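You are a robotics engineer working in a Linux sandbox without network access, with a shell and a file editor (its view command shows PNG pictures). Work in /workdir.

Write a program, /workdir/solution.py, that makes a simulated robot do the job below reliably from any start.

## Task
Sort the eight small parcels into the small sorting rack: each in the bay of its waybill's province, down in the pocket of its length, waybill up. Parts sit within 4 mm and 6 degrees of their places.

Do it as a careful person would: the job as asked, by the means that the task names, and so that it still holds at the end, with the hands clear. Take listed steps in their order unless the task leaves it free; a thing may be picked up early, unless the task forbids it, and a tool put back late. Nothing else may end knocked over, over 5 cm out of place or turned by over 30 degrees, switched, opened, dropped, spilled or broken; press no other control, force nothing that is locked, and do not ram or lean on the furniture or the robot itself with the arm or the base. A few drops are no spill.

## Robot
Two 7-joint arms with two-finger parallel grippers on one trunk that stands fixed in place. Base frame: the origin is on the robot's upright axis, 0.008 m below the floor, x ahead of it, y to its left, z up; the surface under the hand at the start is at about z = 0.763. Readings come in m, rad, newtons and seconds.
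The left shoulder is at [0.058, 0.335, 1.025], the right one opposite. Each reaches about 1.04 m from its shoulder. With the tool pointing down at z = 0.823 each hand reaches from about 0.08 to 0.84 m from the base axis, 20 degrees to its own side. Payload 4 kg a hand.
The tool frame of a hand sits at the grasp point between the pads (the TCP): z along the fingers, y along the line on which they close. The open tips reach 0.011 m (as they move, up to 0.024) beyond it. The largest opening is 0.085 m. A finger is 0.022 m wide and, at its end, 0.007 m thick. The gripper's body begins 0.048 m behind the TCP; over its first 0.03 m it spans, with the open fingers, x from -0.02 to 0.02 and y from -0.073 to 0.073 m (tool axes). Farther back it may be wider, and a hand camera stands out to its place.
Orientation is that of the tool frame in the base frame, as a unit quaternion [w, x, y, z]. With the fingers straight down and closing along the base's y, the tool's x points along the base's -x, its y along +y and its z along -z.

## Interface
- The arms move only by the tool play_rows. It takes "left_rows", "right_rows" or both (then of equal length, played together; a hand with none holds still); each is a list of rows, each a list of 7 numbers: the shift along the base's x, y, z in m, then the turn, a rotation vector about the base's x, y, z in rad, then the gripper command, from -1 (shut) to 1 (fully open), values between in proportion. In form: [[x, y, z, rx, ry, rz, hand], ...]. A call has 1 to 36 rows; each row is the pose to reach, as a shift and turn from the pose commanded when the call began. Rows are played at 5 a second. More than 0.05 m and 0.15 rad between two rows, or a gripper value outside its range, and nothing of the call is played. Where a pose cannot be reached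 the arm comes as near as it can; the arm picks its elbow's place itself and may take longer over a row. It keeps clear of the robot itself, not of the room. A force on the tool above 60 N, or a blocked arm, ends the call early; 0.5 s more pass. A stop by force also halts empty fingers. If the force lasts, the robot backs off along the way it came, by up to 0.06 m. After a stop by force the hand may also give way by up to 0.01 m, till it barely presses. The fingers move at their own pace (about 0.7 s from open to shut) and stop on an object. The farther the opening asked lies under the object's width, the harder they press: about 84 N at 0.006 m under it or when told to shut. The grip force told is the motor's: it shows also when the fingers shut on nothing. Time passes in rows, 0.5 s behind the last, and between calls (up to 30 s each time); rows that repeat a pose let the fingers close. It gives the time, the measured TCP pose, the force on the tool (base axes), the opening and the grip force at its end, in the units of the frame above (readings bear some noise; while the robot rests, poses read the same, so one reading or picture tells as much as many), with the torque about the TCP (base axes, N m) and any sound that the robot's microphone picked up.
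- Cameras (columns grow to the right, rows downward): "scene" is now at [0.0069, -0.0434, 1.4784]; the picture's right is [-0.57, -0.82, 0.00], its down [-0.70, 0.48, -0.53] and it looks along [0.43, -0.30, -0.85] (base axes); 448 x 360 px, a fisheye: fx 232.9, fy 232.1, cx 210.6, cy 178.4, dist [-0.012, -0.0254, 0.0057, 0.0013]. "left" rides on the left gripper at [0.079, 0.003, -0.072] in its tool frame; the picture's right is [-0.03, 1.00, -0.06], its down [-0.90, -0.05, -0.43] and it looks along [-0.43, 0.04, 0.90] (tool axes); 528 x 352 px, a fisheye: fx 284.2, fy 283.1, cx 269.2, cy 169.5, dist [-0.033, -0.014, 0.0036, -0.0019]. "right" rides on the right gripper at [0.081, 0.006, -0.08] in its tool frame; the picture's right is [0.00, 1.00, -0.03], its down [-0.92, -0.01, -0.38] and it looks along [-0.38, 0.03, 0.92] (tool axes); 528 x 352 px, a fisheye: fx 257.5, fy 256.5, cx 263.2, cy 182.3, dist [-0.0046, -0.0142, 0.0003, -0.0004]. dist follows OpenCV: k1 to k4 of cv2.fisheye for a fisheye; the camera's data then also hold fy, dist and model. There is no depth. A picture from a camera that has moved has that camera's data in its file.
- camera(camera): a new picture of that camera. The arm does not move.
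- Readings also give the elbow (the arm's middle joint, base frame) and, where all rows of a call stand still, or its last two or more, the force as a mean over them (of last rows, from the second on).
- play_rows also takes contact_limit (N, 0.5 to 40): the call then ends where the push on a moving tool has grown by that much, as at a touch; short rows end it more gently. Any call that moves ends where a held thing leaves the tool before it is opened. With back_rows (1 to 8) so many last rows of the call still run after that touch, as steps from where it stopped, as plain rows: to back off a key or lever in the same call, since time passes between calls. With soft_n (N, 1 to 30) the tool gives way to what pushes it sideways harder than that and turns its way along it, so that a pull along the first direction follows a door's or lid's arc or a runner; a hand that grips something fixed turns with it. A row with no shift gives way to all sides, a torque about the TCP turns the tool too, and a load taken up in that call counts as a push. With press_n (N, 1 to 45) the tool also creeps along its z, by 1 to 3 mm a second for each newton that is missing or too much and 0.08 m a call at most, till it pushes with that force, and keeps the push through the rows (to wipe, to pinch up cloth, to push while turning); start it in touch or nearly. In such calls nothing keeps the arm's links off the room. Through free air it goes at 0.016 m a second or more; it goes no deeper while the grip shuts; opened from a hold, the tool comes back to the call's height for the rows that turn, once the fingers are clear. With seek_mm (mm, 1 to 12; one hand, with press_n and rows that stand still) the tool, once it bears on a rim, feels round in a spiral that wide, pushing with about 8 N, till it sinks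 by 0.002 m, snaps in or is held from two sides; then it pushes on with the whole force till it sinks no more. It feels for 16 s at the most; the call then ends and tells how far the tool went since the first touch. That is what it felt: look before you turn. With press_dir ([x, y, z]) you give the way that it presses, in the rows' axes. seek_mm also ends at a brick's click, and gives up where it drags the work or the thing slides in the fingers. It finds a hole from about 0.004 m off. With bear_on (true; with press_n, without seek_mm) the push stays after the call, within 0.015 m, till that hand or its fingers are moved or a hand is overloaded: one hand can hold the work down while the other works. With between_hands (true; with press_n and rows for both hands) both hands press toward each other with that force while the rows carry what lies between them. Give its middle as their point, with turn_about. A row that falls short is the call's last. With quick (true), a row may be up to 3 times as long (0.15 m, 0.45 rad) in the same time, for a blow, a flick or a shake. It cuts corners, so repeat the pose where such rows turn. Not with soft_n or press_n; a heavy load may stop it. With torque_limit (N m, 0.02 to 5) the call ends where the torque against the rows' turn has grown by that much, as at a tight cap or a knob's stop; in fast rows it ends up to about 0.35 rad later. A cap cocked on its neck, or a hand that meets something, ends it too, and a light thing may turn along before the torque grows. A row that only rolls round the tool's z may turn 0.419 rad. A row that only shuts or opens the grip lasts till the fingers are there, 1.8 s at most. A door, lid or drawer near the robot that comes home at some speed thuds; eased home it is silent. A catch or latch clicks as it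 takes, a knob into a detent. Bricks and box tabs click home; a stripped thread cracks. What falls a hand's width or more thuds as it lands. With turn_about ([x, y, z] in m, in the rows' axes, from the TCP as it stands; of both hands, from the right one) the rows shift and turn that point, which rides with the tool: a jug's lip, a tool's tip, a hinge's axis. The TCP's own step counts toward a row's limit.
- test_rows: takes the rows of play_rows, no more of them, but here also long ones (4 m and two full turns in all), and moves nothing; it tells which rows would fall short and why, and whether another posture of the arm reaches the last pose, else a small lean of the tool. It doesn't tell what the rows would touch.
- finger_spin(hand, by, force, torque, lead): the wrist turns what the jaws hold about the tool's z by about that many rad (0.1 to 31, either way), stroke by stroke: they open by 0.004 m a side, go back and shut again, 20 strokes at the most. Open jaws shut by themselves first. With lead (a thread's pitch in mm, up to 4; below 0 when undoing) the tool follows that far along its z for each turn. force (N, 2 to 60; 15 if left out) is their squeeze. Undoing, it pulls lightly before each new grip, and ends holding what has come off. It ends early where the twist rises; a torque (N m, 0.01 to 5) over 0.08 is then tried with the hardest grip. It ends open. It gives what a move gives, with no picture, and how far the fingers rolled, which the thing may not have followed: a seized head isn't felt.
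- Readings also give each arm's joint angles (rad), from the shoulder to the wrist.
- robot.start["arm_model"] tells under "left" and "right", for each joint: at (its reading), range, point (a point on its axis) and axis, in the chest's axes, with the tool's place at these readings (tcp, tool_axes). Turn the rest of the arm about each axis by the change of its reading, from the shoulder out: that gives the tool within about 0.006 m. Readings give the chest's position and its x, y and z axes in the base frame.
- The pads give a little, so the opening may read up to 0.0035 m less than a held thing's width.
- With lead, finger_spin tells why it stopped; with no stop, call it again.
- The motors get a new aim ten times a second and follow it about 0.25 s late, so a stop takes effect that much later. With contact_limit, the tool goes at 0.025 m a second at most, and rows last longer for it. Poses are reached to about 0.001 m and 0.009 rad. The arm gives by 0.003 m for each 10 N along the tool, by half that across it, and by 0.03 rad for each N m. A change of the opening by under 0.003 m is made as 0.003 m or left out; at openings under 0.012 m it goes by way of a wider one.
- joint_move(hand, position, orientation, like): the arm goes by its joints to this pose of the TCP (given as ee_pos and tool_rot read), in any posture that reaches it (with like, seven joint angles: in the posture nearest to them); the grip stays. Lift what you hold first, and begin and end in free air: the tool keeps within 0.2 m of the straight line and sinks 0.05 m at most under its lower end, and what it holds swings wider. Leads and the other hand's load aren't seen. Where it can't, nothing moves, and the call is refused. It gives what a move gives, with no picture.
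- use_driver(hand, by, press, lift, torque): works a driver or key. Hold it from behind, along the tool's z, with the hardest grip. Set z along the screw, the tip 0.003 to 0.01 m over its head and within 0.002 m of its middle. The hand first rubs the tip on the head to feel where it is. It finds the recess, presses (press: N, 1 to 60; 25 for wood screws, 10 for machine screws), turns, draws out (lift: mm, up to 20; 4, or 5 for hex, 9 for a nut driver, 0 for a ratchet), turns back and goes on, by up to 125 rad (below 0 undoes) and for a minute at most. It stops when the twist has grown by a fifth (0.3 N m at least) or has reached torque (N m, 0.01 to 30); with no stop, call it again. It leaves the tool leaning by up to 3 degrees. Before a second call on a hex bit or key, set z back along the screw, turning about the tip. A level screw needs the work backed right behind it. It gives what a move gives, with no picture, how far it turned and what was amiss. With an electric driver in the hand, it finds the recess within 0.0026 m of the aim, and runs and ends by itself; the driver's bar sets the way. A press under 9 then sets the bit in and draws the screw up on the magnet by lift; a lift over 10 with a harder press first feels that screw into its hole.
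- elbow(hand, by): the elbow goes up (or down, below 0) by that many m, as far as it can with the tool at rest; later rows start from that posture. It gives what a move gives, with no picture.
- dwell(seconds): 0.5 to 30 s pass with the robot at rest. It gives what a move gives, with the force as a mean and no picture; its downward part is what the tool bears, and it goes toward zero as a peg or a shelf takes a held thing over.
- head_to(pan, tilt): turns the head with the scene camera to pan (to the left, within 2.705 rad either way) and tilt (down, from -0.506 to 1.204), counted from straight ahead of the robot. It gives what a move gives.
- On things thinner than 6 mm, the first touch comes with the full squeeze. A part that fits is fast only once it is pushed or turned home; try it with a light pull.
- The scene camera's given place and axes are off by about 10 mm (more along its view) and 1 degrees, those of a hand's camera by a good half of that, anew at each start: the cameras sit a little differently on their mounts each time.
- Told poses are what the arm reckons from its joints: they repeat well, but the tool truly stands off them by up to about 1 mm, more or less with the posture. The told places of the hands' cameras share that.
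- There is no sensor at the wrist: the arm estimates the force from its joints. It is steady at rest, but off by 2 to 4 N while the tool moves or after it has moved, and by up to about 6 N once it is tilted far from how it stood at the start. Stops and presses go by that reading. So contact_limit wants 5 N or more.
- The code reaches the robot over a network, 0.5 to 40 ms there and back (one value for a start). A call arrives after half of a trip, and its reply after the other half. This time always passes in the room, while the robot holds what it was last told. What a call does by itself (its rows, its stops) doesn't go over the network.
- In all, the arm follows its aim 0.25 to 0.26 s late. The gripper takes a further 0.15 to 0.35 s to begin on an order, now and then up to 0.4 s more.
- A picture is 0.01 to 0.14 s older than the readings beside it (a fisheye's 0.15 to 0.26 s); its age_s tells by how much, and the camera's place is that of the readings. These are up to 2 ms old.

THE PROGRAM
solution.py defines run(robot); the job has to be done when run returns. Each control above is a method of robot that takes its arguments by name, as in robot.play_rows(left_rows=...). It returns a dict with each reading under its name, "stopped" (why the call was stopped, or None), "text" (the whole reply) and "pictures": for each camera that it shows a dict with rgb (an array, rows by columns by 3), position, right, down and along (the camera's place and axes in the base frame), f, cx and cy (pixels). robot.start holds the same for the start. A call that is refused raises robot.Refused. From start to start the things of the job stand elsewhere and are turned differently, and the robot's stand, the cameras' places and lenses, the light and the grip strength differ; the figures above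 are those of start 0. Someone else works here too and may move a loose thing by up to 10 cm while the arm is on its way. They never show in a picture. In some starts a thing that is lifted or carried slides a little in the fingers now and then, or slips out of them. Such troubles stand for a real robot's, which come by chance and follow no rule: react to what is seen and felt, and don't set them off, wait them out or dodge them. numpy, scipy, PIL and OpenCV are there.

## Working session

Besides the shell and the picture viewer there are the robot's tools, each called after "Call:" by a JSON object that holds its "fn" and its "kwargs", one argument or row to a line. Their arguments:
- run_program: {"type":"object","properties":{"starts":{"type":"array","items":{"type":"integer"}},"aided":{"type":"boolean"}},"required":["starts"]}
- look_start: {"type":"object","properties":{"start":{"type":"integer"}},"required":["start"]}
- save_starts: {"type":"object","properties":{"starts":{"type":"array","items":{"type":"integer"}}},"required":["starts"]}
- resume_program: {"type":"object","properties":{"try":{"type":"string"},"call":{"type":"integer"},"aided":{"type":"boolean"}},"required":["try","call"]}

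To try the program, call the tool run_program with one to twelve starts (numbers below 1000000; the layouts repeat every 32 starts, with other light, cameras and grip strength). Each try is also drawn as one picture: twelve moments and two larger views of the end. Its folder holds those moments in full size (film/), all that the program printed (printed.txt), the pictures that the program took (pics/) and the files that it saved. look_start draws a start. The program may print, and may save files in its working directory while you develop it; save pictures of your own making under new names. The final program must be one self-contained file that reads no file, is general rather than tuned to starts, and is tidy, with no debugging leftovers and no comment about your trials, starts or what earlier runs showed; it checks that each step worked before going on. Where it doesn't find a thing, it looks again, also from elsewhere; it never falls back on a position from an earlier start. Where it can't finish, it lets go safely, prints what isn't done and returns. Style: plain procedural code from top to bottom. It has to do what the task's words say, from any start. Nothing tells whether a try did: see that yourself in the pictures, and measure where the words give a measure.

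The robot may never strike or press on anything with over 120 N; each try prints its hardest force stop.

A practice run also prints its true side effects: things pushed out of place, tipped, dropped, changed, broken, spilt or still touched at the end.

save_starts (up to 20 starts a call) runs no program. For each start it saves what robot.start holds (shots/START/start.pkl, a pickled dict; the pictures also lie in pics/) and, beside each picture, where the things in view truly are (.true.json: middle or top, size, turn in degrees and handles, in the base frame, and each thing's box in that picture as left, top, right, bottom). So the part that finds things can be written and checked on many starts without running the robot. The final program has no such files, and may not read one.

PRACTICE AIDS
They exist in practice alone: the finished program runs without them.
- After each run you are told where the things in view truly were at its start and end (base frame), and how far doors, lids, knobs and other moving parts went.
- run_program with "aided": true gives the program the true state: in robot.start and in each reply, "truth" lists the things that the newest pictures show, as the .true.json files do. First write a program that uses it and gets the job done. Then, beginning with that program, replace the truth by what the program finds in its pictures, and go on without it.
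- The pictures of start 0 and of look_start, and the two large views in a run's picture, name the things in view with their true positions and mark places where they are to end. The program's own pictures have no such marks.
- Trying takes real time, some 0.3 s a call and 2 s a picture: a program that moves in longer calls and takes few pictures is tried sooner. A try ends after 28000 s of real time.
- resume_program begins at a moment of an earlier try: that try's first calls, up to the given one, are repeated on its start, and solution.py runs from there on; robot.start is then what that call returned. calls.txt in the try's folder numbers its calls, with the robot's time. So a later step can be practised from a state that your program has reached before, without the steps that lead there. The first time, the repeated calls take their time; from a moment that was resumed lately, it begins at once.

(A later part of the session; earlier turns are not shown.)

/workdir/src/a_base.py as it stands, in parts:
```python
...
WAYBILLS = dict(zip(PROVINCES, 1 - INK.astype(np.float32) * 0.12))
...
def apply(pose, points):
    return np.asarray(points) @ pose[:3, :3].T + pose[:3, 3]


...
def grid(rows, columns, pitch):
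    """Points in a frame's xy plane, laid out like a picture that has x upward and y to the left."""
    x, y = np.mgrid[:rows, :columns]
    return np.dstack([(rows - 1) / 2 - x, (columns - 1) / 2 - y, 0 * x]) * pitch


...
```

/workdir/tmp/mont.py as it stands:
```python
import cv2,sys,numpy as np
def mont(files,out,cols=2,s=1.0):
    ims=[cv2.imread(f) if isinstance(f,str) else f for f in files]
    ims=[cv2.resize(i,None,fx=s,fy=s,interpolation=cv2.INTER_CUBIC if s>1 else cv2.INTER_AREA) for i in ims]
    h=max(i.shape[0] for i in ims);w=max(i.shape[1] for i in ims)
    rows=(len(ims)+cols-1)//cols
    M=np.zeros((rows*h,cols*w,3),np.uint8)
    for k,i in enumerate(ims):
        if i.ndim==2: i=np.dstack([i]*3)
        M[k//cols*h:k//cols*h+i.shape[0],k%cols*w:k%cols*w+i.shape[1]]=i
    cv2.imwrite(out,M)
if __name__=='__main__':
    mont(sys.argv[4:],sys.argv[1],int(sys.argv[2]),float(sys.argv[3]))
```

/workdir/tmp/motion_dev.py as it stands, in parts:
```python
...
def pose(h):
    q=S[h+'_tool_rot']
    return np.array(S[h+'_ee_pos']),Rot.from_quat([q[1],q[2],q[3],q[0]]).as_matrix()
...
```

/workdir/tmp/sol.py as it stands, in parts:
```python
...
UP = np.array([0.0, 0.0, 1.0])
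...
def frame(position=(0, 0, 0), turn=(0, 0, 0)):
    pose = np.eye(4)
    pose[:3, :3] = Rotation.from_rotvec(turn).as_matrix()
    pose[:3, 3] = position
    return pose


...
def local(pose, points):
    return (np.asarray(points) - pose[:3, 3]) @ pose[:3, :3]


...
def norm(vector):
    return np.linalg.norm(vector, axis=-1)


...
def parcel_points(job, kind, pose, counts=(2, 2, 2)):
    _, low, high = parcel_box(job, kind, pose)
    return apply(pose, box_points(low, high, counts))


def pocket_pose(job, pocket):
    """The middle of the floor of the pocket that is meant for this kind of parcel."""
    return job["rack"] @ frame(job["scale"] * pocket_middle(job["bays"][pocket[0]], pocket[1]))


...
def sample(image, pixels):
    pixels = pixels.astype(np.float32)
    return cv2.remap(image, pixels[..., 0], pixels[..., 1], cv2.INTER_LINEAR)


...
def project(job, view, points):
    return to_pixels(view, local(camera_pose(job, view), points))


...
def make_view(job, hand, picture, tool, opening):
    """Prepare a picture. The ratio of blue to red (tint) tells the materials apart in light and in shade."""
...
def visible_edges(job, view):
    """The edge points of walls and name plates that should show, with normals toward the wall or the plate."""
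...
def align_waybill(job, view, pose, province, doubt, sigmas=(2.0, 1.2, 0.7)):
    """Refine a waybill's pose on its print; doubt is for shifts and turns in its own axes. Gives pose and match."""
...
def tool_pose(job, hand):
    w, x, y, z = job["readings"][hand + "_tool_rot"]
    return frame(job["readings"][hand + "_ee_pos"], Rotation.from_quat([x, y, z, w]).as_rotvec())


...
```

View /workdir/runs/009_start15/film.png

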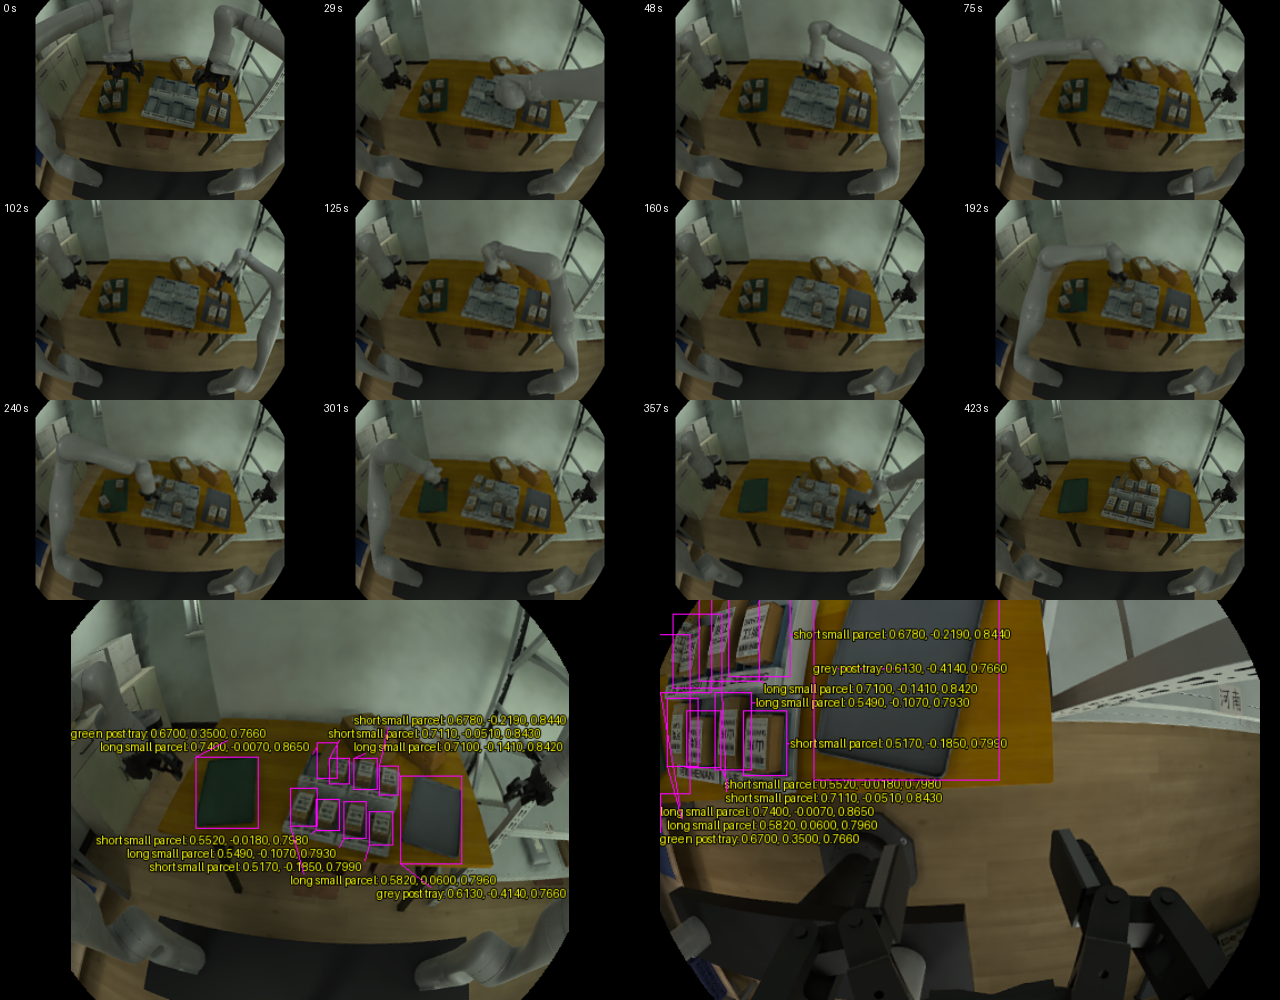

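```bash
cd /workdir; sed -i 's/<transfer//; s/<survey_rack//' runs/009_start*/log.txt; grep -n "fit_rack" runs/009_start0/log.txt | head -15 | cut -c1-100; awk '/plan_next/{n++} n==2||n==3' runs/009_start0/log.txt | sed 's/\[[^][]*\] *$//' | cut -c1-200; tail -1 runs/009_start0/log.txt;  tail -1 runs/009_start15/log.txt
```

```text
9:    fit_rack (0.93, 614, array([-1.5, -0.3,  0.1,  1.4]))
10:    fit_rack (0.93, 614, array([-1. , -1. , -2.2,  1.4]))
11:    fit_rack (0.93, 613, array([-1.6,  0.2,  0.1, -1.6]))
12:    fit_rack (0.93, 614, array([-5. ,  3.2,  2.1,  1.4]))
16:    fit_rack (0.92, 542, array([-6.9, -1.6,  6.3, -0.2]))
19:    fit_rack (0.91, 479, array([ 2.6,  1.1,  5. , -0.5]))
22:    fit_rack (0.82, 482, array([-0.2, -1.7, -0.7,  0.2]))
26:    fit_rack (0.87, 526, array([-0.3,  1. , -0.4,  0.2]))
29:    fit_rack (0.84, 544, array([-0.3,  0.7, -1.7,  0. ]))
34:    fit_rack (0.4, 240, array([ 0., -0., -0.,  0.]))
37:    fit_rack (0.27, 134, array([ 0., -0.,  0.,  0.]))
40:    fit_rack (0.84, 508, array([ 0.,  0., -0.,  0.]))
44:    fit_rack (0.86, 503, array([ 0.3,  0.2, -0.9,  0. ]))
47:    fit_rack (0.92, 512, array([-0. , -0. , -0.1,  0. ]))
50:    fit_rack (0.89, 508, array([0., 0., 0., 0.]))
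    plan_next {'score': 1.4707, 'room': 0.01, 'kind': ('HENAN', 'short'), 'hand': 'right', 'pocket': ('HENAN', 'short'), 'flip': 1, 'grip': array([ 0.  , -0.  ,  0.25]), 'opening': 0.0725}
43 109.5 r move<travel<reach_for [ 576.6 -558.8  885.1] [-41.   14.5   0.3] F [0.7, -1.3, 0.7] g 0.0733 0.1 
44 PIC right reach_for 96 13
    note_parcels 
45 111.7 r move<reach_for [ 576.8 -559.   853.4] [-40.7  14.4  -0.3] F [-0.4, -2.9, 0.5] g 0.0733 0.1 
46 PIC right reach_for 99 14
    note_parcels 
47 114.9 r move<reach_for [ 578.2 -558.8  816.2] [-40.7  14.2   0.3] F [2.6, -2.4, 0.5] g 0.0733 0.1 
48 117.6 r set_opening<grip_parcel [ 578.2 -558.7  816.5] [-40.7  14.2   0.3] F [2.4, -1.2, 1.0] g 0.0556 11.9 
49 119.1 r set_opening<grip_parcel [ 578.2 -558.6  816.7] [-40.7  14.2   0.3] F [1.2, -1.5, 1.6] g 0.0553 42.6 
50 PIC right grip_parcel 107 14
    measure_held 
51 124.9 r move<put_in_pocket [ 577.8 -131.4  892.7] [-3.4 15.9 -0.3] F [0.6, -2.2, 0.3] g 0.0553 42.7 
52 126.0 r move<put_in_pocket [ 577.3 -110.5  894.3] [-2.3 16.   0.2] F [0.4, -2.4, -1.8] g 0.0553 42.5 
53 PIC right look_at_load<put_in_pocket 116 15
    measure_held 
    fit_rack (0.82, 304, array([-0.1, -0.5,  0.1, -0. ]))
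54 128.1 r move<put_in_pocket [ 577.1 -111.8  851.9] [-1.9 15.3  0. ] F [1.7, -1.9, -0.9] g 0.0553 42.6 
55 PIC right look_at_load<put_in_pocket 119 15
    measure_held 
    fit_rack (0.84, 264, array([ 0.3, -0.4,  0.4, -0. ]))
56 130.3 r move<put_in_pocket [ 576.4 -111.5  828.3] [-2.3 15.2  0.1] F [0.6, -3.3, -1.0] g 0.0553 41.9 
57 PIC right look_at_load<put_in_pocket 122 15
    measure_held 
    fit_rack (0.82, 195, array([-0. , -0.6,  0.4, -0. ]))
58 131.8 r set_opening<let_go [ 576.4 -111.6  828.4] [-2.3 15.3  0.1] F [0.6, -3.5, -0.2] g 0.0644 0.0 
59 133.5 r move<let_go [ 576.7 -111.3  878.6] [-2.3 15.2  0.1] F [1.9, -2.8, 0.6] g 0.0644 0.1 
60 PIC right transfer 125 15
    note_parcels 
    plan_next {'score': 1.3928, 'room': 0.006, 'kind': ('SHANDONG', 'long'), 'hand': 'right', 'pocket': ('SHANDONG', 'long'), 'flip': -1, 'grip': array([ 0.  , -0.  ,  0.25]), 'opening': 0.0725}
61 138.7 r move<travel<reach_for [ 603.  -443.8  877.6] [ 7.9 14.6  0.3] F [1.0, -1.8, -0.1] g 0.0733 0.1 
62 PIC right reach_for 130 16
    note_parcels 
63 140.9 r move<reach_for [ 602.9 -443.2  844.8] [ 8.4 14.2 -0.1] F [-0.2, -0.5, 0.6] g 0.0733 0.1 
64 PIC right reach_for 133 17
    note_parcels 
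65 143.9 r move<reach_for [ 603.3 -443.6  808.2] [ 8.4 14.2 -0.1] F [2.4, -1.4, 1.2] g 0.0733 0.0 
66 145.4 r set_opening<grip_parcel [ 603.5 -443.7  808.5] [ 8.5 14.1 -0.2] F [1.0, -0.9, 3.7] g 0.0556 21.7 
67 PIC right grip_parcel 138 17
    measure_held 
68 149.8 r move<put_in_pocket [ 590.3 -201.   903.5] [-2.  14.1  0.2] F [0.6, -0.7, -2.3] g 0.0556 21.3 
69 PIC right look_at_load<put_in_pocket 145 17
    measure_held 
    fit_rack (0.83, 261, array([ 0.1,  0.3,  0.3, -0. ]))
70 152.1 r move<put_in_pocket [ 591.4 -201.   845.5] [-2.3 14.9 -0.2] F [1.6, -3.5, -2.3] g 0.0556 21.4 
71 PIC right look_at_load<put_in_pocket 148 17
    measure_held 
    fit_rack (0.89, 184, array([ 0.2, -0. ,  0.3, -0. ]))
72 154.4 r move<put_in_pocket [ 590.9 -200.5  820.7] [-1.8 15.  -0.2] F [-0.4, -1.1, -2.7] g 0.0556 21.5 
73 PIC right look_at_load<put_in_pocket 151 18
    measure_held 
    fit_rack (0.84, 145, array([ 0.4, -0.3,  0.4,  0. ]))
74 156.0 r set_opening<let_go [ 590.9 -200.6  820.8] [-1.9 15.2  0.4] F [-0.1, -1.4, 1.2] g 0.0653 0.0 
75 157.7 r move<let_go [ 590.9 -200.6  870.9] [-1.9 15.2  0.4] F [0.0, -2.8, -0.1] g 0.0653 0.0 
76 PIC right transfer 155 18
    note_parcels 
real time 363.3858280181885
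real time 471.49363350868225
```

```bash
cd /workdir && cat > tmp/show.sh <<'E'
#!/bin/bash
# show.sh run first last : log lines between call numbers
awk -v a=$2 -v b=$3 '/^[0-9]/{n=$1} n>=a&&n<=b' /workdir/runs/$1/log.txt | sed -E 's/<transfer//; s/<sort_parcels//; s/<survey_rack//; s/( g [0-9.]+ [0-9.]+) \[[^]]*\]/\1/; s/; the commanded pose.*//; s/stopped in row/row/; s/ \((left|right) hand\)//; s/the force on the tool changed by as much as was asked/contact/; s/array//g; s/  +/ /g; s/\[ /[/g'"; s/'//g" | cut -c1-210
E
chmod +x tmp/show.sh; grep -n -B1 "plan_next" runs/009_start15/log.txt | grep -v "^--" | sed 's/^[0-9]*[-:]//' | awk '/plan_next/{print n, $0} /^[0-9]/{n=$1}' | cut -c1-200 | sed "s/'//g"; grep -B3 -A1 "left the tool" runs/009_start15/log.txt | cut -c1-150
```

```text
     plan_next None
     plan_next {score: 1.3565, room: 0.0093, kind: (JIANGSU, short), hand: right, pocket: (JIANGSU, short), flip: 1, grip: array([ 0.  , -0.  ,  0.25]), opening: 0.0713}
     plan_next {score: 1.3857, room: 0.006, kind: (SHANDONG, long), hand: right, pocket: (SHANDONG, long), flip: -1, grip: array([ 0.  , -0.  ,  0.25]), opening: 0.0713}
     plan_next {score: 0.8786, room: 0.006, kind: (JIANGSU, long), hand: left, pocket: (JIANGSU, long), flip: 1, grip: array([ 0.  , -0.  ,  0.25]), opening: 0.0713}
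     plan_next {score: 1.3717, room: 0.006, kind: (HENAN, long), hand: left, pocket: (HENAN, long), flip: -1, grip: array([ 0.  , -0.  ,  0.25]), opening: 0.0713}
     plan_next {score: 1.4623, room: 0.0083, kind: (HENAN, long), hand: left, pocket: (HENAN, long), flip: -1, grip: array([ 0.  , -0.  ,  0.25]), opening: 0.0713}
     plan_next {score: 1.4447, room: 0.0093, kind: (SHANDONG, short), hand: left, pocket: (SHANDONG, short), flip: -1, grip: array([ 0.  , -0.  ,  0.25]), opening: 0.0713}
     plan_next {score: 1.2932, room: 0.009, kind: (ZHEJIANG, short), hand: left, pocket: (ZHEJIANG, short), flip: -1, grip: array([ 0. , -0. ,  0.6]), opening: 0.0713}
     plan_next {score: 0.448, room: 0.0042, kind: (ZHEJIANG, short), hand: right, pocket: (ZHEJIANG, short), flip: -1, grip: array([ 0.02, -0.  ,  0.45]), opening: 0.0643}
     plan_next {score: -0.0946, room: 0.0008, kind: (HENAN, short), hand: right, pocket: (HENAN, short), flip: -1, grip: array([0.  , 0.01, 0.25]), opening: 0.0643}
     plan_next {score: 1.3724, room: 0.006, kind: (ZHEJIANG, long), hand: right, pocket: (ZHEJIANG, long), flip: 1, grip: array([ 0.  , -0.  ,  0.25]), opening: 0.0713}
     plan_next None
     plan_next None
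     plan_next None
     plan_next None
     plan_next None
     plan_next None
     plan_next None
     plan_next None
     plan_next None
     plan_next None
     plan_next None
     plan_next None
     plan_next None
     plan_next None
     plan_next None
     plan_next None
     plan_next None
     plan_next None
     plan_next None
113 210.4 l set_opening<grip_parcel [722.1 415.3 809.5] [29.7 14.2 -0.1] F [-0.8, 1.4, 1.9] g 0.0544 16.6 [-0.3  1.  -0.6  1.2  0.7  0.9 -0.9] 
114 PIC left grip_parcel 222 20
    measure_held [  -0.9   -0.4    1.3 -179.8   15.4   -0. ]
115 211.7 l move<put_in_pocket [721.2 413.1 886.5] [29.3 14.3 -0.3] F [0.9, 0.9, 0.8] g 0.0492 0.1 [-0.4  0.9 -0.6  1.1  0.7  1.1 -0.8] STOP stopped i
116 212.8 l set_opening<let_go [721.2 413.1 886.6] [29.3 14.3 -0.3] F [1.3, 1.3, 0.7] g 0.058 0.1 [-0.4  0.9 -0.6  1.1  0.7  1.1 -0.8] 
--
178 304.1 l set_opening<grip_parcel [741.4 319.  808.7] [ 9.1 34.3  0.1] F [0.0, 0.7, 0.7] g 0.0544 13.1 [-0.1  0.8 -0.2  1.6  1.3  0.3 -1.4] 
179 PIC left grip_parcel 338 28
    measure_held [  0.5  -0.2  -1.6 179.6  34.4   0. ]
180 307.7 l move<put_in_pocket [716.6 107.3 904.6] [ 0.7 34.4  0. ] F [0.4, 1.0, 0.0] g 0.0496 0.1 [ 0.2  0.8 -0.4  1.5  1.1  0.6 -1.2] STOP stopped i
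181 309.0 l set_opening<let_go [716.4 107.1 904.5] [ 0.6 34.4 -0.1] F [-0.6, 0.7, 0.4] g 0.0588 0.0 [ 0.2  0.8 -0.4  1.5  1.1  0.6 -1.2] 
```

```bash
cd /workdir && n=$(awk '/^[0-9]/{n=$1} /plan_next.*JIANGSU., .long/{print n; exit}' runs/009_start15/log.txt); tmp/show.sh 009_start15 $n $((n+34)) | grep -v PIC
```

```text
 note_parcels [SHAl, ZHEl]
 plan_next {score: 0.8786, room: 0.006, kind: (JIANGSU, long), hand: left, pocket: (JIANGSU, long), flip: 1, grip: ([0. , -0. , 0.25]), opening: 0.0713}
76 160.0 r move<travel<park<make_room<reach_for [420.3 -498.2 1079.8] [-0.3 17.2 0.3] F [1.7, -0.1, 0.6] g 0.064 0.0 
77 163.5 l move<travel<reach_for [605.4 305.6 875.5] [13.1 14.4 -0.2] F [-0.4, 0.6, 0.5] g 0.0712 0.1 
 note_parcels [JIAl]
79 165.2 l move<reach_for [605.8 304.7 844.5] [13.5 14.4 0.4] F [-0.5, 1.3, 0.4] g 0.0712 0.0 
 note_parcels [JIAl]
81 168.1 l move<reach_for [606.3 305.7 805.3] [13.7 14.3 -0.1] F [1.0, 0.3, 0.6] g 0.0712 0.0 
82 169.8 l set_opening<grip_parcel [606.2 305.7 805.6] [13.6 14.5 -0.1] F [0.3, 0.6, 1.2] g 0.0548 8.3 
83 171.7 l set_opening<grip_parcel [606.2 305.7 805.7] [13.6 14.5 -0.1] F [-0.2, 1.5, 3.8] g 0.0544 13.3 
 measure_held [-0.8 0.1 -2.1 -0.3 12.3 0. ]
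85 176.7 l move<put_in_pocket [743.5 26.4 909.9] [-12. 12.2 0. ] F [1.1, 0.5, -2.3] g 0.0544 13.3 
 measure_held [-1. -0. -2.6 -0.2 12.4 0.1]
 fit_rack (0.88, 88, ([-0.6, -0.4, 0.2, -0. ]))
87 178.5 l move<put_in_pocket [743.5 26.5 885.3] [-12. 12.2 -0.1] F [0.8, -0.2, 0.2] g 0.0544 12.9 
 measure_held [-1. -0.1 -2. -0.3 12.5 0.1]
 fit_rack (0.84, 61, ([-0.2, 0. , 0.1, 0. ]))
89 180.5 l move<put_in_pocket [744.2 26.8 870.8] [-12.5 12.8 0.2] F [0.2, 0.0, 2.7] g 0.0544 12.8 STOP row 3: contact
 measure_held [-2.7 0.1 -3.6 -0.4 17.2 0.2]
 fit_rack (0.92, 49, ([-0., -0., 0., 0.]))
91 182.3 l move<put_in_pocket [742.2 26.6 883.5] [-12.5 16.9 0. ] F [0.5, -0.1, -0.5] g 0.0544 13.5 
 measure_held [-2.2 -0.3 -3.2 -0.8 18. 0.3]
 fit_rack (0.85, 44, ([-0. , 0.1, 0.1, -0. ]))
93 184.3 l move<put_in_pocket [744.2 25.8 869.3] [-12.2 18.3 0.2] F [0.6, 1.1, -0.5] g 0.0544 13.5 STOP row 3: contact
 measure_held [-3.2 -0.1 -4. -0.9 19.5 0.4]
 fit_rack (0.82, 33, ([-0.1, -0.2, 0.1, -0. ]))
95 185.9 l move<put_in_pocket [741.7 27.1 884. ] [-12.9 19.4 0.5] F [0.0, 0.9, -1.1] g 0.0544 13.1 
 measure_held [-3.5 0. -4.2 -0.9 19.4 0.5]
 fit_rack (0.76, 39, ([-0.4, 0.2, 0. , 0. ]))
97 187.8 l move<put_in_pocket [740.7 26.9 870.1] [-12.9 19.4 0.5] F [0.0, 1.2, -0.4] g 0.0544 12.8 STOP row 2: contact
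 measure_held [-4.1 -0.1 -4.8 -1.3 22.5 0.6]
 fit_rack (0.78, 31, ([-0.4, 0.2, -0. , 0. ]))
99 189.7 l move<put_in_pocket [739.8 27.1 881.9] [-13.3 22.4 0.4] F [0.6, 0.4, -1.5] g 0.0544 12.8 
 measure_held [-3.9 -0.1 -4.7 -1.4 23. 0.6]
 fit_rack (0.88, 42, ([-0.4, 0.3, -0.1, 0. ]))
101 191.6 l move<put_in_pocket [741.2 27.6 868.8] [-13.2 23.1 0.4] F [-1.3, 0.8, 2.2] g 0.0544 13.3 STOP row 3: contact
102 192.7 l move [742. 27.2 868.9] [-13.1 23.3 0.2] F [-1.2, 1.0, 1.3] g 0.0544 13.1 STOP row 1: contact
103 194.0 l set_opening<let_go [742. 27.3 868.8] [-13. 22.8 0. ] F [-0.4, 0.3, 0.4] g 0.064 0.0 
104 195.7 l move<let_go [741.5 27.6 918.5] [-13. 22.8 0. ] F [-0.2, 1.3, 0.4] g 0.064 0.0 
105 197.6 l move<travel<look_at [689.3 0.6 1019.3] [-0.1 23.2 0.1] F [0.1, 1.2, 0.8] g 0.0852 0.0 
 note_parcels [ZHEs, SHAl]
 plan_next {score: 1.3717, room: 0.006, kind: (HENAN, long), hand: left, pocket: (HENAN, long), flip: -1, grip: ([0. , -0. , 0.25]), opening: 0.0713}
107 202.8 l move<travel<reach_for [721.1 415. 878.2] [29.2 14.1 -0.1] F [0.2, 1.2, 0.6] g 0.072 0.1 
 note_parcels [HENl]
109 204.5 l move<reach_for [721.4 415. 847. ] [29.6 14.3 0.3] F [-1.0, 1.9, 0.9] g 0.072 0.0 
```

```bash
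cd /workdir/tmp && cat > rl.py <<'E'
import pickle,sys,time
from sol import *
from mont import mont
np.set_printoptions(suppress=True,linewidth=200,precision=1)
ID={('short',42):'JIANGSU',('short',44):'ZHEJIANG',('short',46):'HENAN',('short',48):'SHANDONG',('long',36):'SHANDONG',('long',38):'JIANGSU',('long',40):'ZHEJIANG',('long',42):'HENAN'}
def load(run): return pickle.load(open(f'/workdir/runs/{run}/log.pkl','rb'))
def view_of(e,job=None):
    job=job or e['job'];h=e['kw']['camera']
    return make_view(job,h,e['reply']['pictures'][h],tool_pose({'readings':e['last']},h),e['last'][h+'_grip_width'])
def true_rack(L):
    for e in L:
        for t in e['reply'].get('truth') or []:
            if 'rack' in t['name']: return frame([*t['centre'][:2],t['foot_top_z'][0]],UP*np.radians(t['yaw']+90)),(t['size'][0]+t['size'][1])/.63
def kind_of(t,k):
    ln=t['name'].split()[0];key=min([q for q in ID if q[0]==ln],key=lambda q:abs(q[1]-t['size'][2]/k*1e3));return ID[key],ln
def draw(e,job=None,v=None,rack=True,extra={}):
    job=job or e['job'];v=v or view_of(e,job);im=cv2.resize(np.asarray(v['lens']['rgb'])[...,::-1],None,fx=2,fy=2,interpolation=cv2.INTER_CUBIC)
    im=(255*(im/255)**.7).astype(np.uint8)
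    if rack:
        for p in visible_edges(job,v)[1]: cv2.circle(im,tuple(np.rint(p*2+.5).astype(int)),1,(0,0,255),-1)
    for k,p in {**job['parcels'],**extra}.items():
        for q in project(job,v,np.vstack([parcel_points(job,k,p,c) for c in((12,2,2),(2,7,2),(2,2,5))])): cv2.circle(im,tuple(np.rint(q*2+.5).astype(int)),1,(0,255,0),-1)
    return im
if __name__=='__main__':
    L=load(sys.argv[1]);ns=[int(a) for a in sys.argv[3:]]
    mont([draw(L[n]) for n in ns],'a.png',2 if len(ns)<=4 else 3,float(sys.argv[2])/2)
E
python3 rl.py 009_start15 1.3 88 90 106 182; python3 -c "
from rl import *
for run in ('009_start0','009_start15'):
  L=load(run);R,k=true_rack(L);job=L[-1]['job'];print(k,job['scale'],(job['rack']-R)[:3,3]*1e3,{h:e*1e3 for h,e in job['mount_error'].items()},{q:round(v*1e3,1) for q,v in job['heights'].items()})
  for e in L[40:]:
    if e['name']=='camera' and ('load' in e['chain'] or e['chain']=='transfer'):
      T=tool_pose({'readings':e['last']},e['kw']['camera'])
      t=min([t for t in e['reply']['truth'] if 'small p' in t['name']],key=lambda t:norm(T[:2,3]-t['centre'][:2]));kd=kind_of(t,k)
      P=pocket_pose(job,kd);print(e['n'],kd[0][:3],kd[1][0],local(P,t['centre'])*1e3-UP*t['size'][2]*500,t['yaw'],t['tilt'],end='\n' if e['chain']=='transfer' else ' | ')
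"
```

```text
1.080952380952381 1.08604770844665 [-0.7  0.1 -0.3] {'left': array([ -0.9,   8.3, -17. ,   3.9,   2.9,   6. ]), 'right': array([-0.5,  3.7, -3.7, -0.3,  3.3,  1.8])} {('HENAN', 'short'): np.float64(48.7), ('SHANDONG', 'long'): np.float64(38.7), ('ZHEJIANG', 'long'): np.float64(43.1), ('SHANDONG', 'short'): np.float64(51.3), ('JIANGSU', 'long'): np.float64(40.8), ('ZHEJIANG', 'short'): np.float64(46.3), ('JIANGSU', 'short'): np.float64(45.2), ('HENAN', 'long'): np.float64(45.6)}
53 HEN s [ 2.7  0.7 63.9] -92.0 2 | 55 HEN s [ 1.8 -0.3 21.9] -92.0 1 | 57 HEN s [ 0.8 -0.4 -2.1] -92.0 1 | 60 HEN s [ 0.8 -0.4 -2.1] -92.0 0
69 SHA l [ 1.1  0.6 81.4] 88.0 1 | 71 SHA l [ 2.1  0.6 23.4] 88.0 1 | 73 SHA l [ 1.1  0.6 -0.6] 88.0 1 | 76 SHA l [ 2.1  0.6 -2.6] 88.0 0
85 ZHE l [ 1.9 -0.4 35.6] 88.0 1 | 87 ZHE l [-0.1  0.6 23.6] 88.0 1 | 89 ZHE l [-0.2  1.6 -1.4] 88.0 1 | 92 ZHE l [-0.2  1.6 -2.4] 88.0 0
103 SHA s [ 1.  -0.2 61.9] -92.0 0 | 105 SHA s [ 1.9  0.8 22.9] -92.0 1 | 107 SHA s [ 2.  -0.2 -1.1] -92.0 1 | 110 SHA s [ 2.  -0.2 -2.1] -93.0 0
120 JIA l [ 1.7 -0.5 35.6] 88.0 0 | 122 JIA l [ 0.7 -0.5 22.6] 88.0 1 | 124 JIA l [ 0.7  0.5 -1.4] 88.0 1 | 127 JIA l [ 0.7  0.5 -2.4] 88.0 0
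138 ZHE s [ 3.7 -0.1 35.1] -92.0 3 | 140 ZHE s [ 1.7  0.8 22.1] -92.0 1 | 142 ZHE s [ 0.7 -0.2 -1.9] -93.0 1 | 145 ZHE s [ 0.7 -0.2 -2.9] -92.0 0
156 JIA s [-0.5 -0.4 38.6] -92.0 1 | 158 JIA s [-0.5 -0.4 22.6] -92.0 1 | 160 JIA s [-0.5 -0.4 -1.4] -92.0 1 | 163 JIA s [-0.5 -0.4 -2.4] -92.0 0
173 HEN l [-0.1  0.4 83.4] -92.0 0 | 175 HEN l [ 1.  -0.5 23.4] -92.0 2 | 177 HEN l [ 1.  -0.5  0.4] -92.0 2 | 180 HEN l [ 1.  -0.5 -2.6] -92.0 0
1.0666666666666667 1.0629743072156759 [-0.7  0.1  0.6] {'left': array([ 5.9, -0.4, -9.3,  5.6, -6.7,  2.8]), 'right': array([-0.8,  0.6, -0.9, -4.4, 10.9, 12.3])} {('JIANGSU', 'short'): np.float64(44.2), ('SHANDONG', 'long'): np.float64(38.0), ('JIANGSU', 'long'): np.float64(41.0), ('HENAN', 'long'): np.float64(44.1), ('SHANDONG', 'short'): np.float64(50.1), ('ZHEJIANG', 'short'): np.float64(46.3), ('HENAN', 'short'): np.float64(47.8), ('ZHEJIANG', 'long'): np.float64(42.5)}
50 JIA s [ 0.1  0.7 36.2] -103.0 0 | 52 JIA s [ 0.3 -0.3 21.2] -103.0 0 | 54 JIA s [-0.9  0.5 -1.8] -102.0 0 | 57 JIA s [-0.9  0.5 -1.8] -102.0 0
68 SHA l [ 1.8  0.9 82.4] 78.0 2 | 70 SHA l [ 0.3 -1.5 24.4] 78.0 2 | 72 SHA l [ 1.1 -0.3  0.4] 78.0 2 | 75 SHA l [ 1.1 -0.3 -1.6] 78.0 0
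86 JIA l [-2.7  0.3 45.2] -102.0 2 | 88 JIA l [-2.7  0.3 20.2] -102.0 2 | 90 JIA l [-2.7  0.3  6.2] -103.0 8 | 92 JIA l [-2.7  0.3 19.2] -103.0 4 | 94 JIA l [-0.5 -0.2  5.2] -102.0 6 | 96 JIA l [-2.7  0.3 20.2] -103.0 5 | 98 JIA l [-3.7  0.1  6.2] -103.0 8 | 100 JIA l [-3.7  0.1 18.2] -103.0 5 | 129 HEN l [ 2.   3.2 82.9] 77.0 6 | 131 HEN l [ 2.2  2.2 22.9] 77.0 7 | 133 HEN l [ 1.2  2.  14.9] 76.0 5 | 135 HEN l [ 3.4  1.4 25.9] 77.0 5 | 137 HEN l [ 3.4  1.4 14.9] 76.0 4 | 139 HEN l [ 2.2  2.2 25.9] 76.0 5 | 141 HEN l [1.4 1.  9.9] 79.0 8 | 143 HEN l [ 2.2  2.2 24.9] 78.0 5 | 160 SHA s [ 2.6  0.9 63.9] 78.0 2 | 162 SHA s [ 1.9 -0.3 23.9] 78.0 2 | 164 SHA s [ 3.3 -2.1  7.9] 78.0 11 | 166 SHA s [ 0.7  0.4 22.9] 78.0 1 | 168 SHA s [ 0.9 -0.5 -0.1] 78.0 1 | 171 SHA s [ 1.9 -0.3 -2.1] 78.0 0
197 ZHE s [ 0.5  0.6 41.2] 78.0 1 | 199 ZHE s [ 1.7 -0.2 24.2] 78.0 4 | 201 ZHE s [ 1.7 -0.2  1.2] 78.0 3 | 204 ZHE s [ 1.7 -0.2 -1.8] 78.0 0
214 HEN s [ 2.4  0.  58.9] 78.0 3 | 216 HEN s [ 1.5 -0.2 22.9] 78.0 2 | 218 HEN s [ 0.5 -0.4  0.9] 78.0 2 | 221 HEN s [ 1.5 -0.2 -2.1] 77.0 0
231 ZHE l [ 0.8 -0.2 43.2] -103.0 1 | 233 ZHE l [ 0.8 -0.2 23.2] -103.0 1 | 235 ZHE l [ 0.8 -0.2  0.2] -103.0 1 | 238 ZHE l [ 0.8 -0.2 -1.8] -103.0 0Traceback (most recent call last):
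  File "/workdir/tmp/rl.py", line 26, in <module>
    mont([draw(L[n]) for n in ns],'a.png',2 if len(ns)<=4 else 3,float(sys.argv[2])/2)
          ~~~~^^^^^^
  File "/workdir/tmp/rl.py", line 17, in draw
    job=job or e['job'];v=v or view_of(e,job);im=cv2.resize(np.asarray(v['lens']['rgb'])[...,::-1],None,fx=2,fy=2,interpolation=cv2.INTER_CUBIC)
                               ~~~~~~~^^^^^^^
  File "/workdir/tmp/rl.py", line 8, in view_of
    job=job or e['job'];h=e['kw']['camera']
                          ~~~~~~~^^^^^^^^^^
KeyError: 'camera'
```

View /workdir/tmp/a.png

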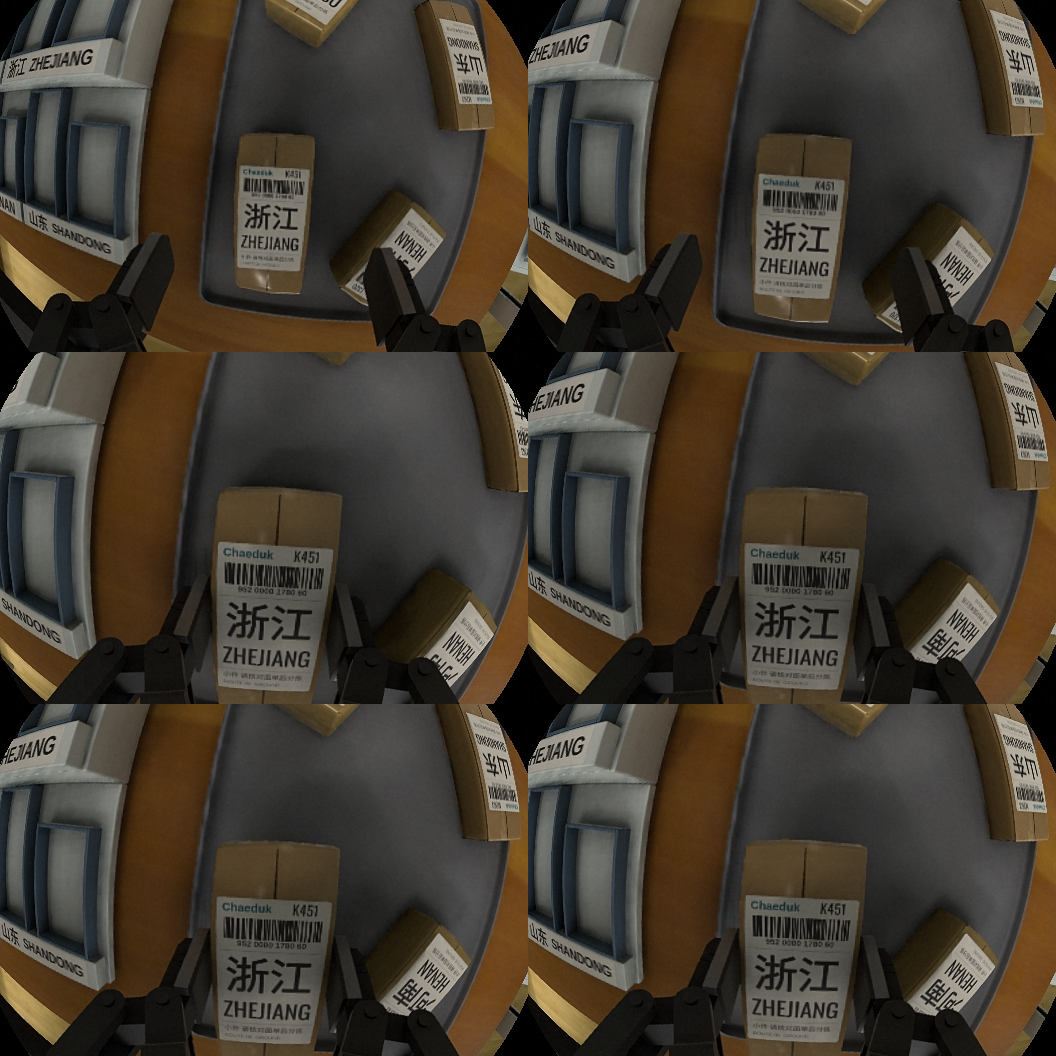

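```bash
cd /workdir/tmp && cat > t5.py <<'E'
from rl import *
L=load('009_start15');R,k=true_rack(L);ims=[];ws=[]
for n in (84,88,131,162):
    e=L[n];job=e['job'];v=view_of(e);T=v['tool']
    t=min([t for t in e['reply']['truth'] if 'small p' in t['name']],key=lambda t:norm(T[:2,3]-t['centre'][:2]));kd=kind_of(t,k)
    P=frame(np.array(t['centre'])+UP*t['size'][2]/2,UP*np.radians(t['yaw']+90));print(t)
    Q,m=align_waybill(job,v,P,kd[0],(0.01, 0.002, 0.01, 0.0005, 0.2, 0.005))
    d=np.linalg.inv(P)@Q;print(n,kd,round(m,3),d[:3,3]*1e3,np.degrees(Rotation.from_matrix(d[:3,:3]).as_rotvec()))
    job['parcels'].pop(kd,None)
    ims.append(draw(e,job,v,extra={kd:Q})[150:,200:860])
    w=sample(v['grey'],project(job,v,apply(Q,job['scale']*grid(320,208,.00025))));w=w/np.percentile(w,90)
    tp=np.pad(cv2.resize(WAYBILLS[kd[0]],None,fx=4,fy=4),20,constant_values=.5)
    ws.append(np.clip(np.dstack([w,w,tp])*240,0,255).astype(np.uint8))
mont(ims+[cv2.resize(np.hstack(ws[:2]),None,fx=1.58,fy=1.58),cv2.resize(np.hstack(ws[2:]),None,fx=1.58,fy=1.58)],'a.png',2,.9)
E
python3 t5.py
```

```text
{'name': 'long small parcel', 'centre': [0.605, 0.305, 0.783], 'size': [0.055, 0.123, 0.041], 'yaw': -77.0, 'tilt': 0, 'foot_top_z': [0.763, 0.803]}
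84 ('JIANGSU', 'long') 0.891 [0.3 0.3 1.4] [-0.1  0.8  0.8]
{'name': 'long small parcel', 'centre': [0.742, 0.027, 0.863], 'size': [0.055, 0.123, 0.041], 'yaw': -102.0, 'tilt': 2, 'foot_top_z': [0.84, 0.886]}
88 ('JIANGSU', 'long') 0.862 [1.4 0.1 1.9] [-0.1  2.4  1.1]
{'name': 'long small parcel', 'centre': [0.586, 0.062, 0.821], 'size': [0.055, 0.123, 0.045], 'yaw': 77.0, 'tilt': 7, 'foot_top_z': [0.794, 0.849]}
131 ('HENAN', 'long') 0.84 [ 2.8  2.3 -0.6] [-0.2  0.9  0.7]
{'name': 'short small parcel', 'centre': [0.517, -0.185, 0.825], 'size': [0.055, 0.091, 0.051], 'yaw': 78.0, 'tilt': 2, 'foot_top_z': [0.798, 0.852]}
162 ('SHANDONG', 'short') 0.919 [2.  0.7 0.1] [-0.  -0.5  0.2]
```

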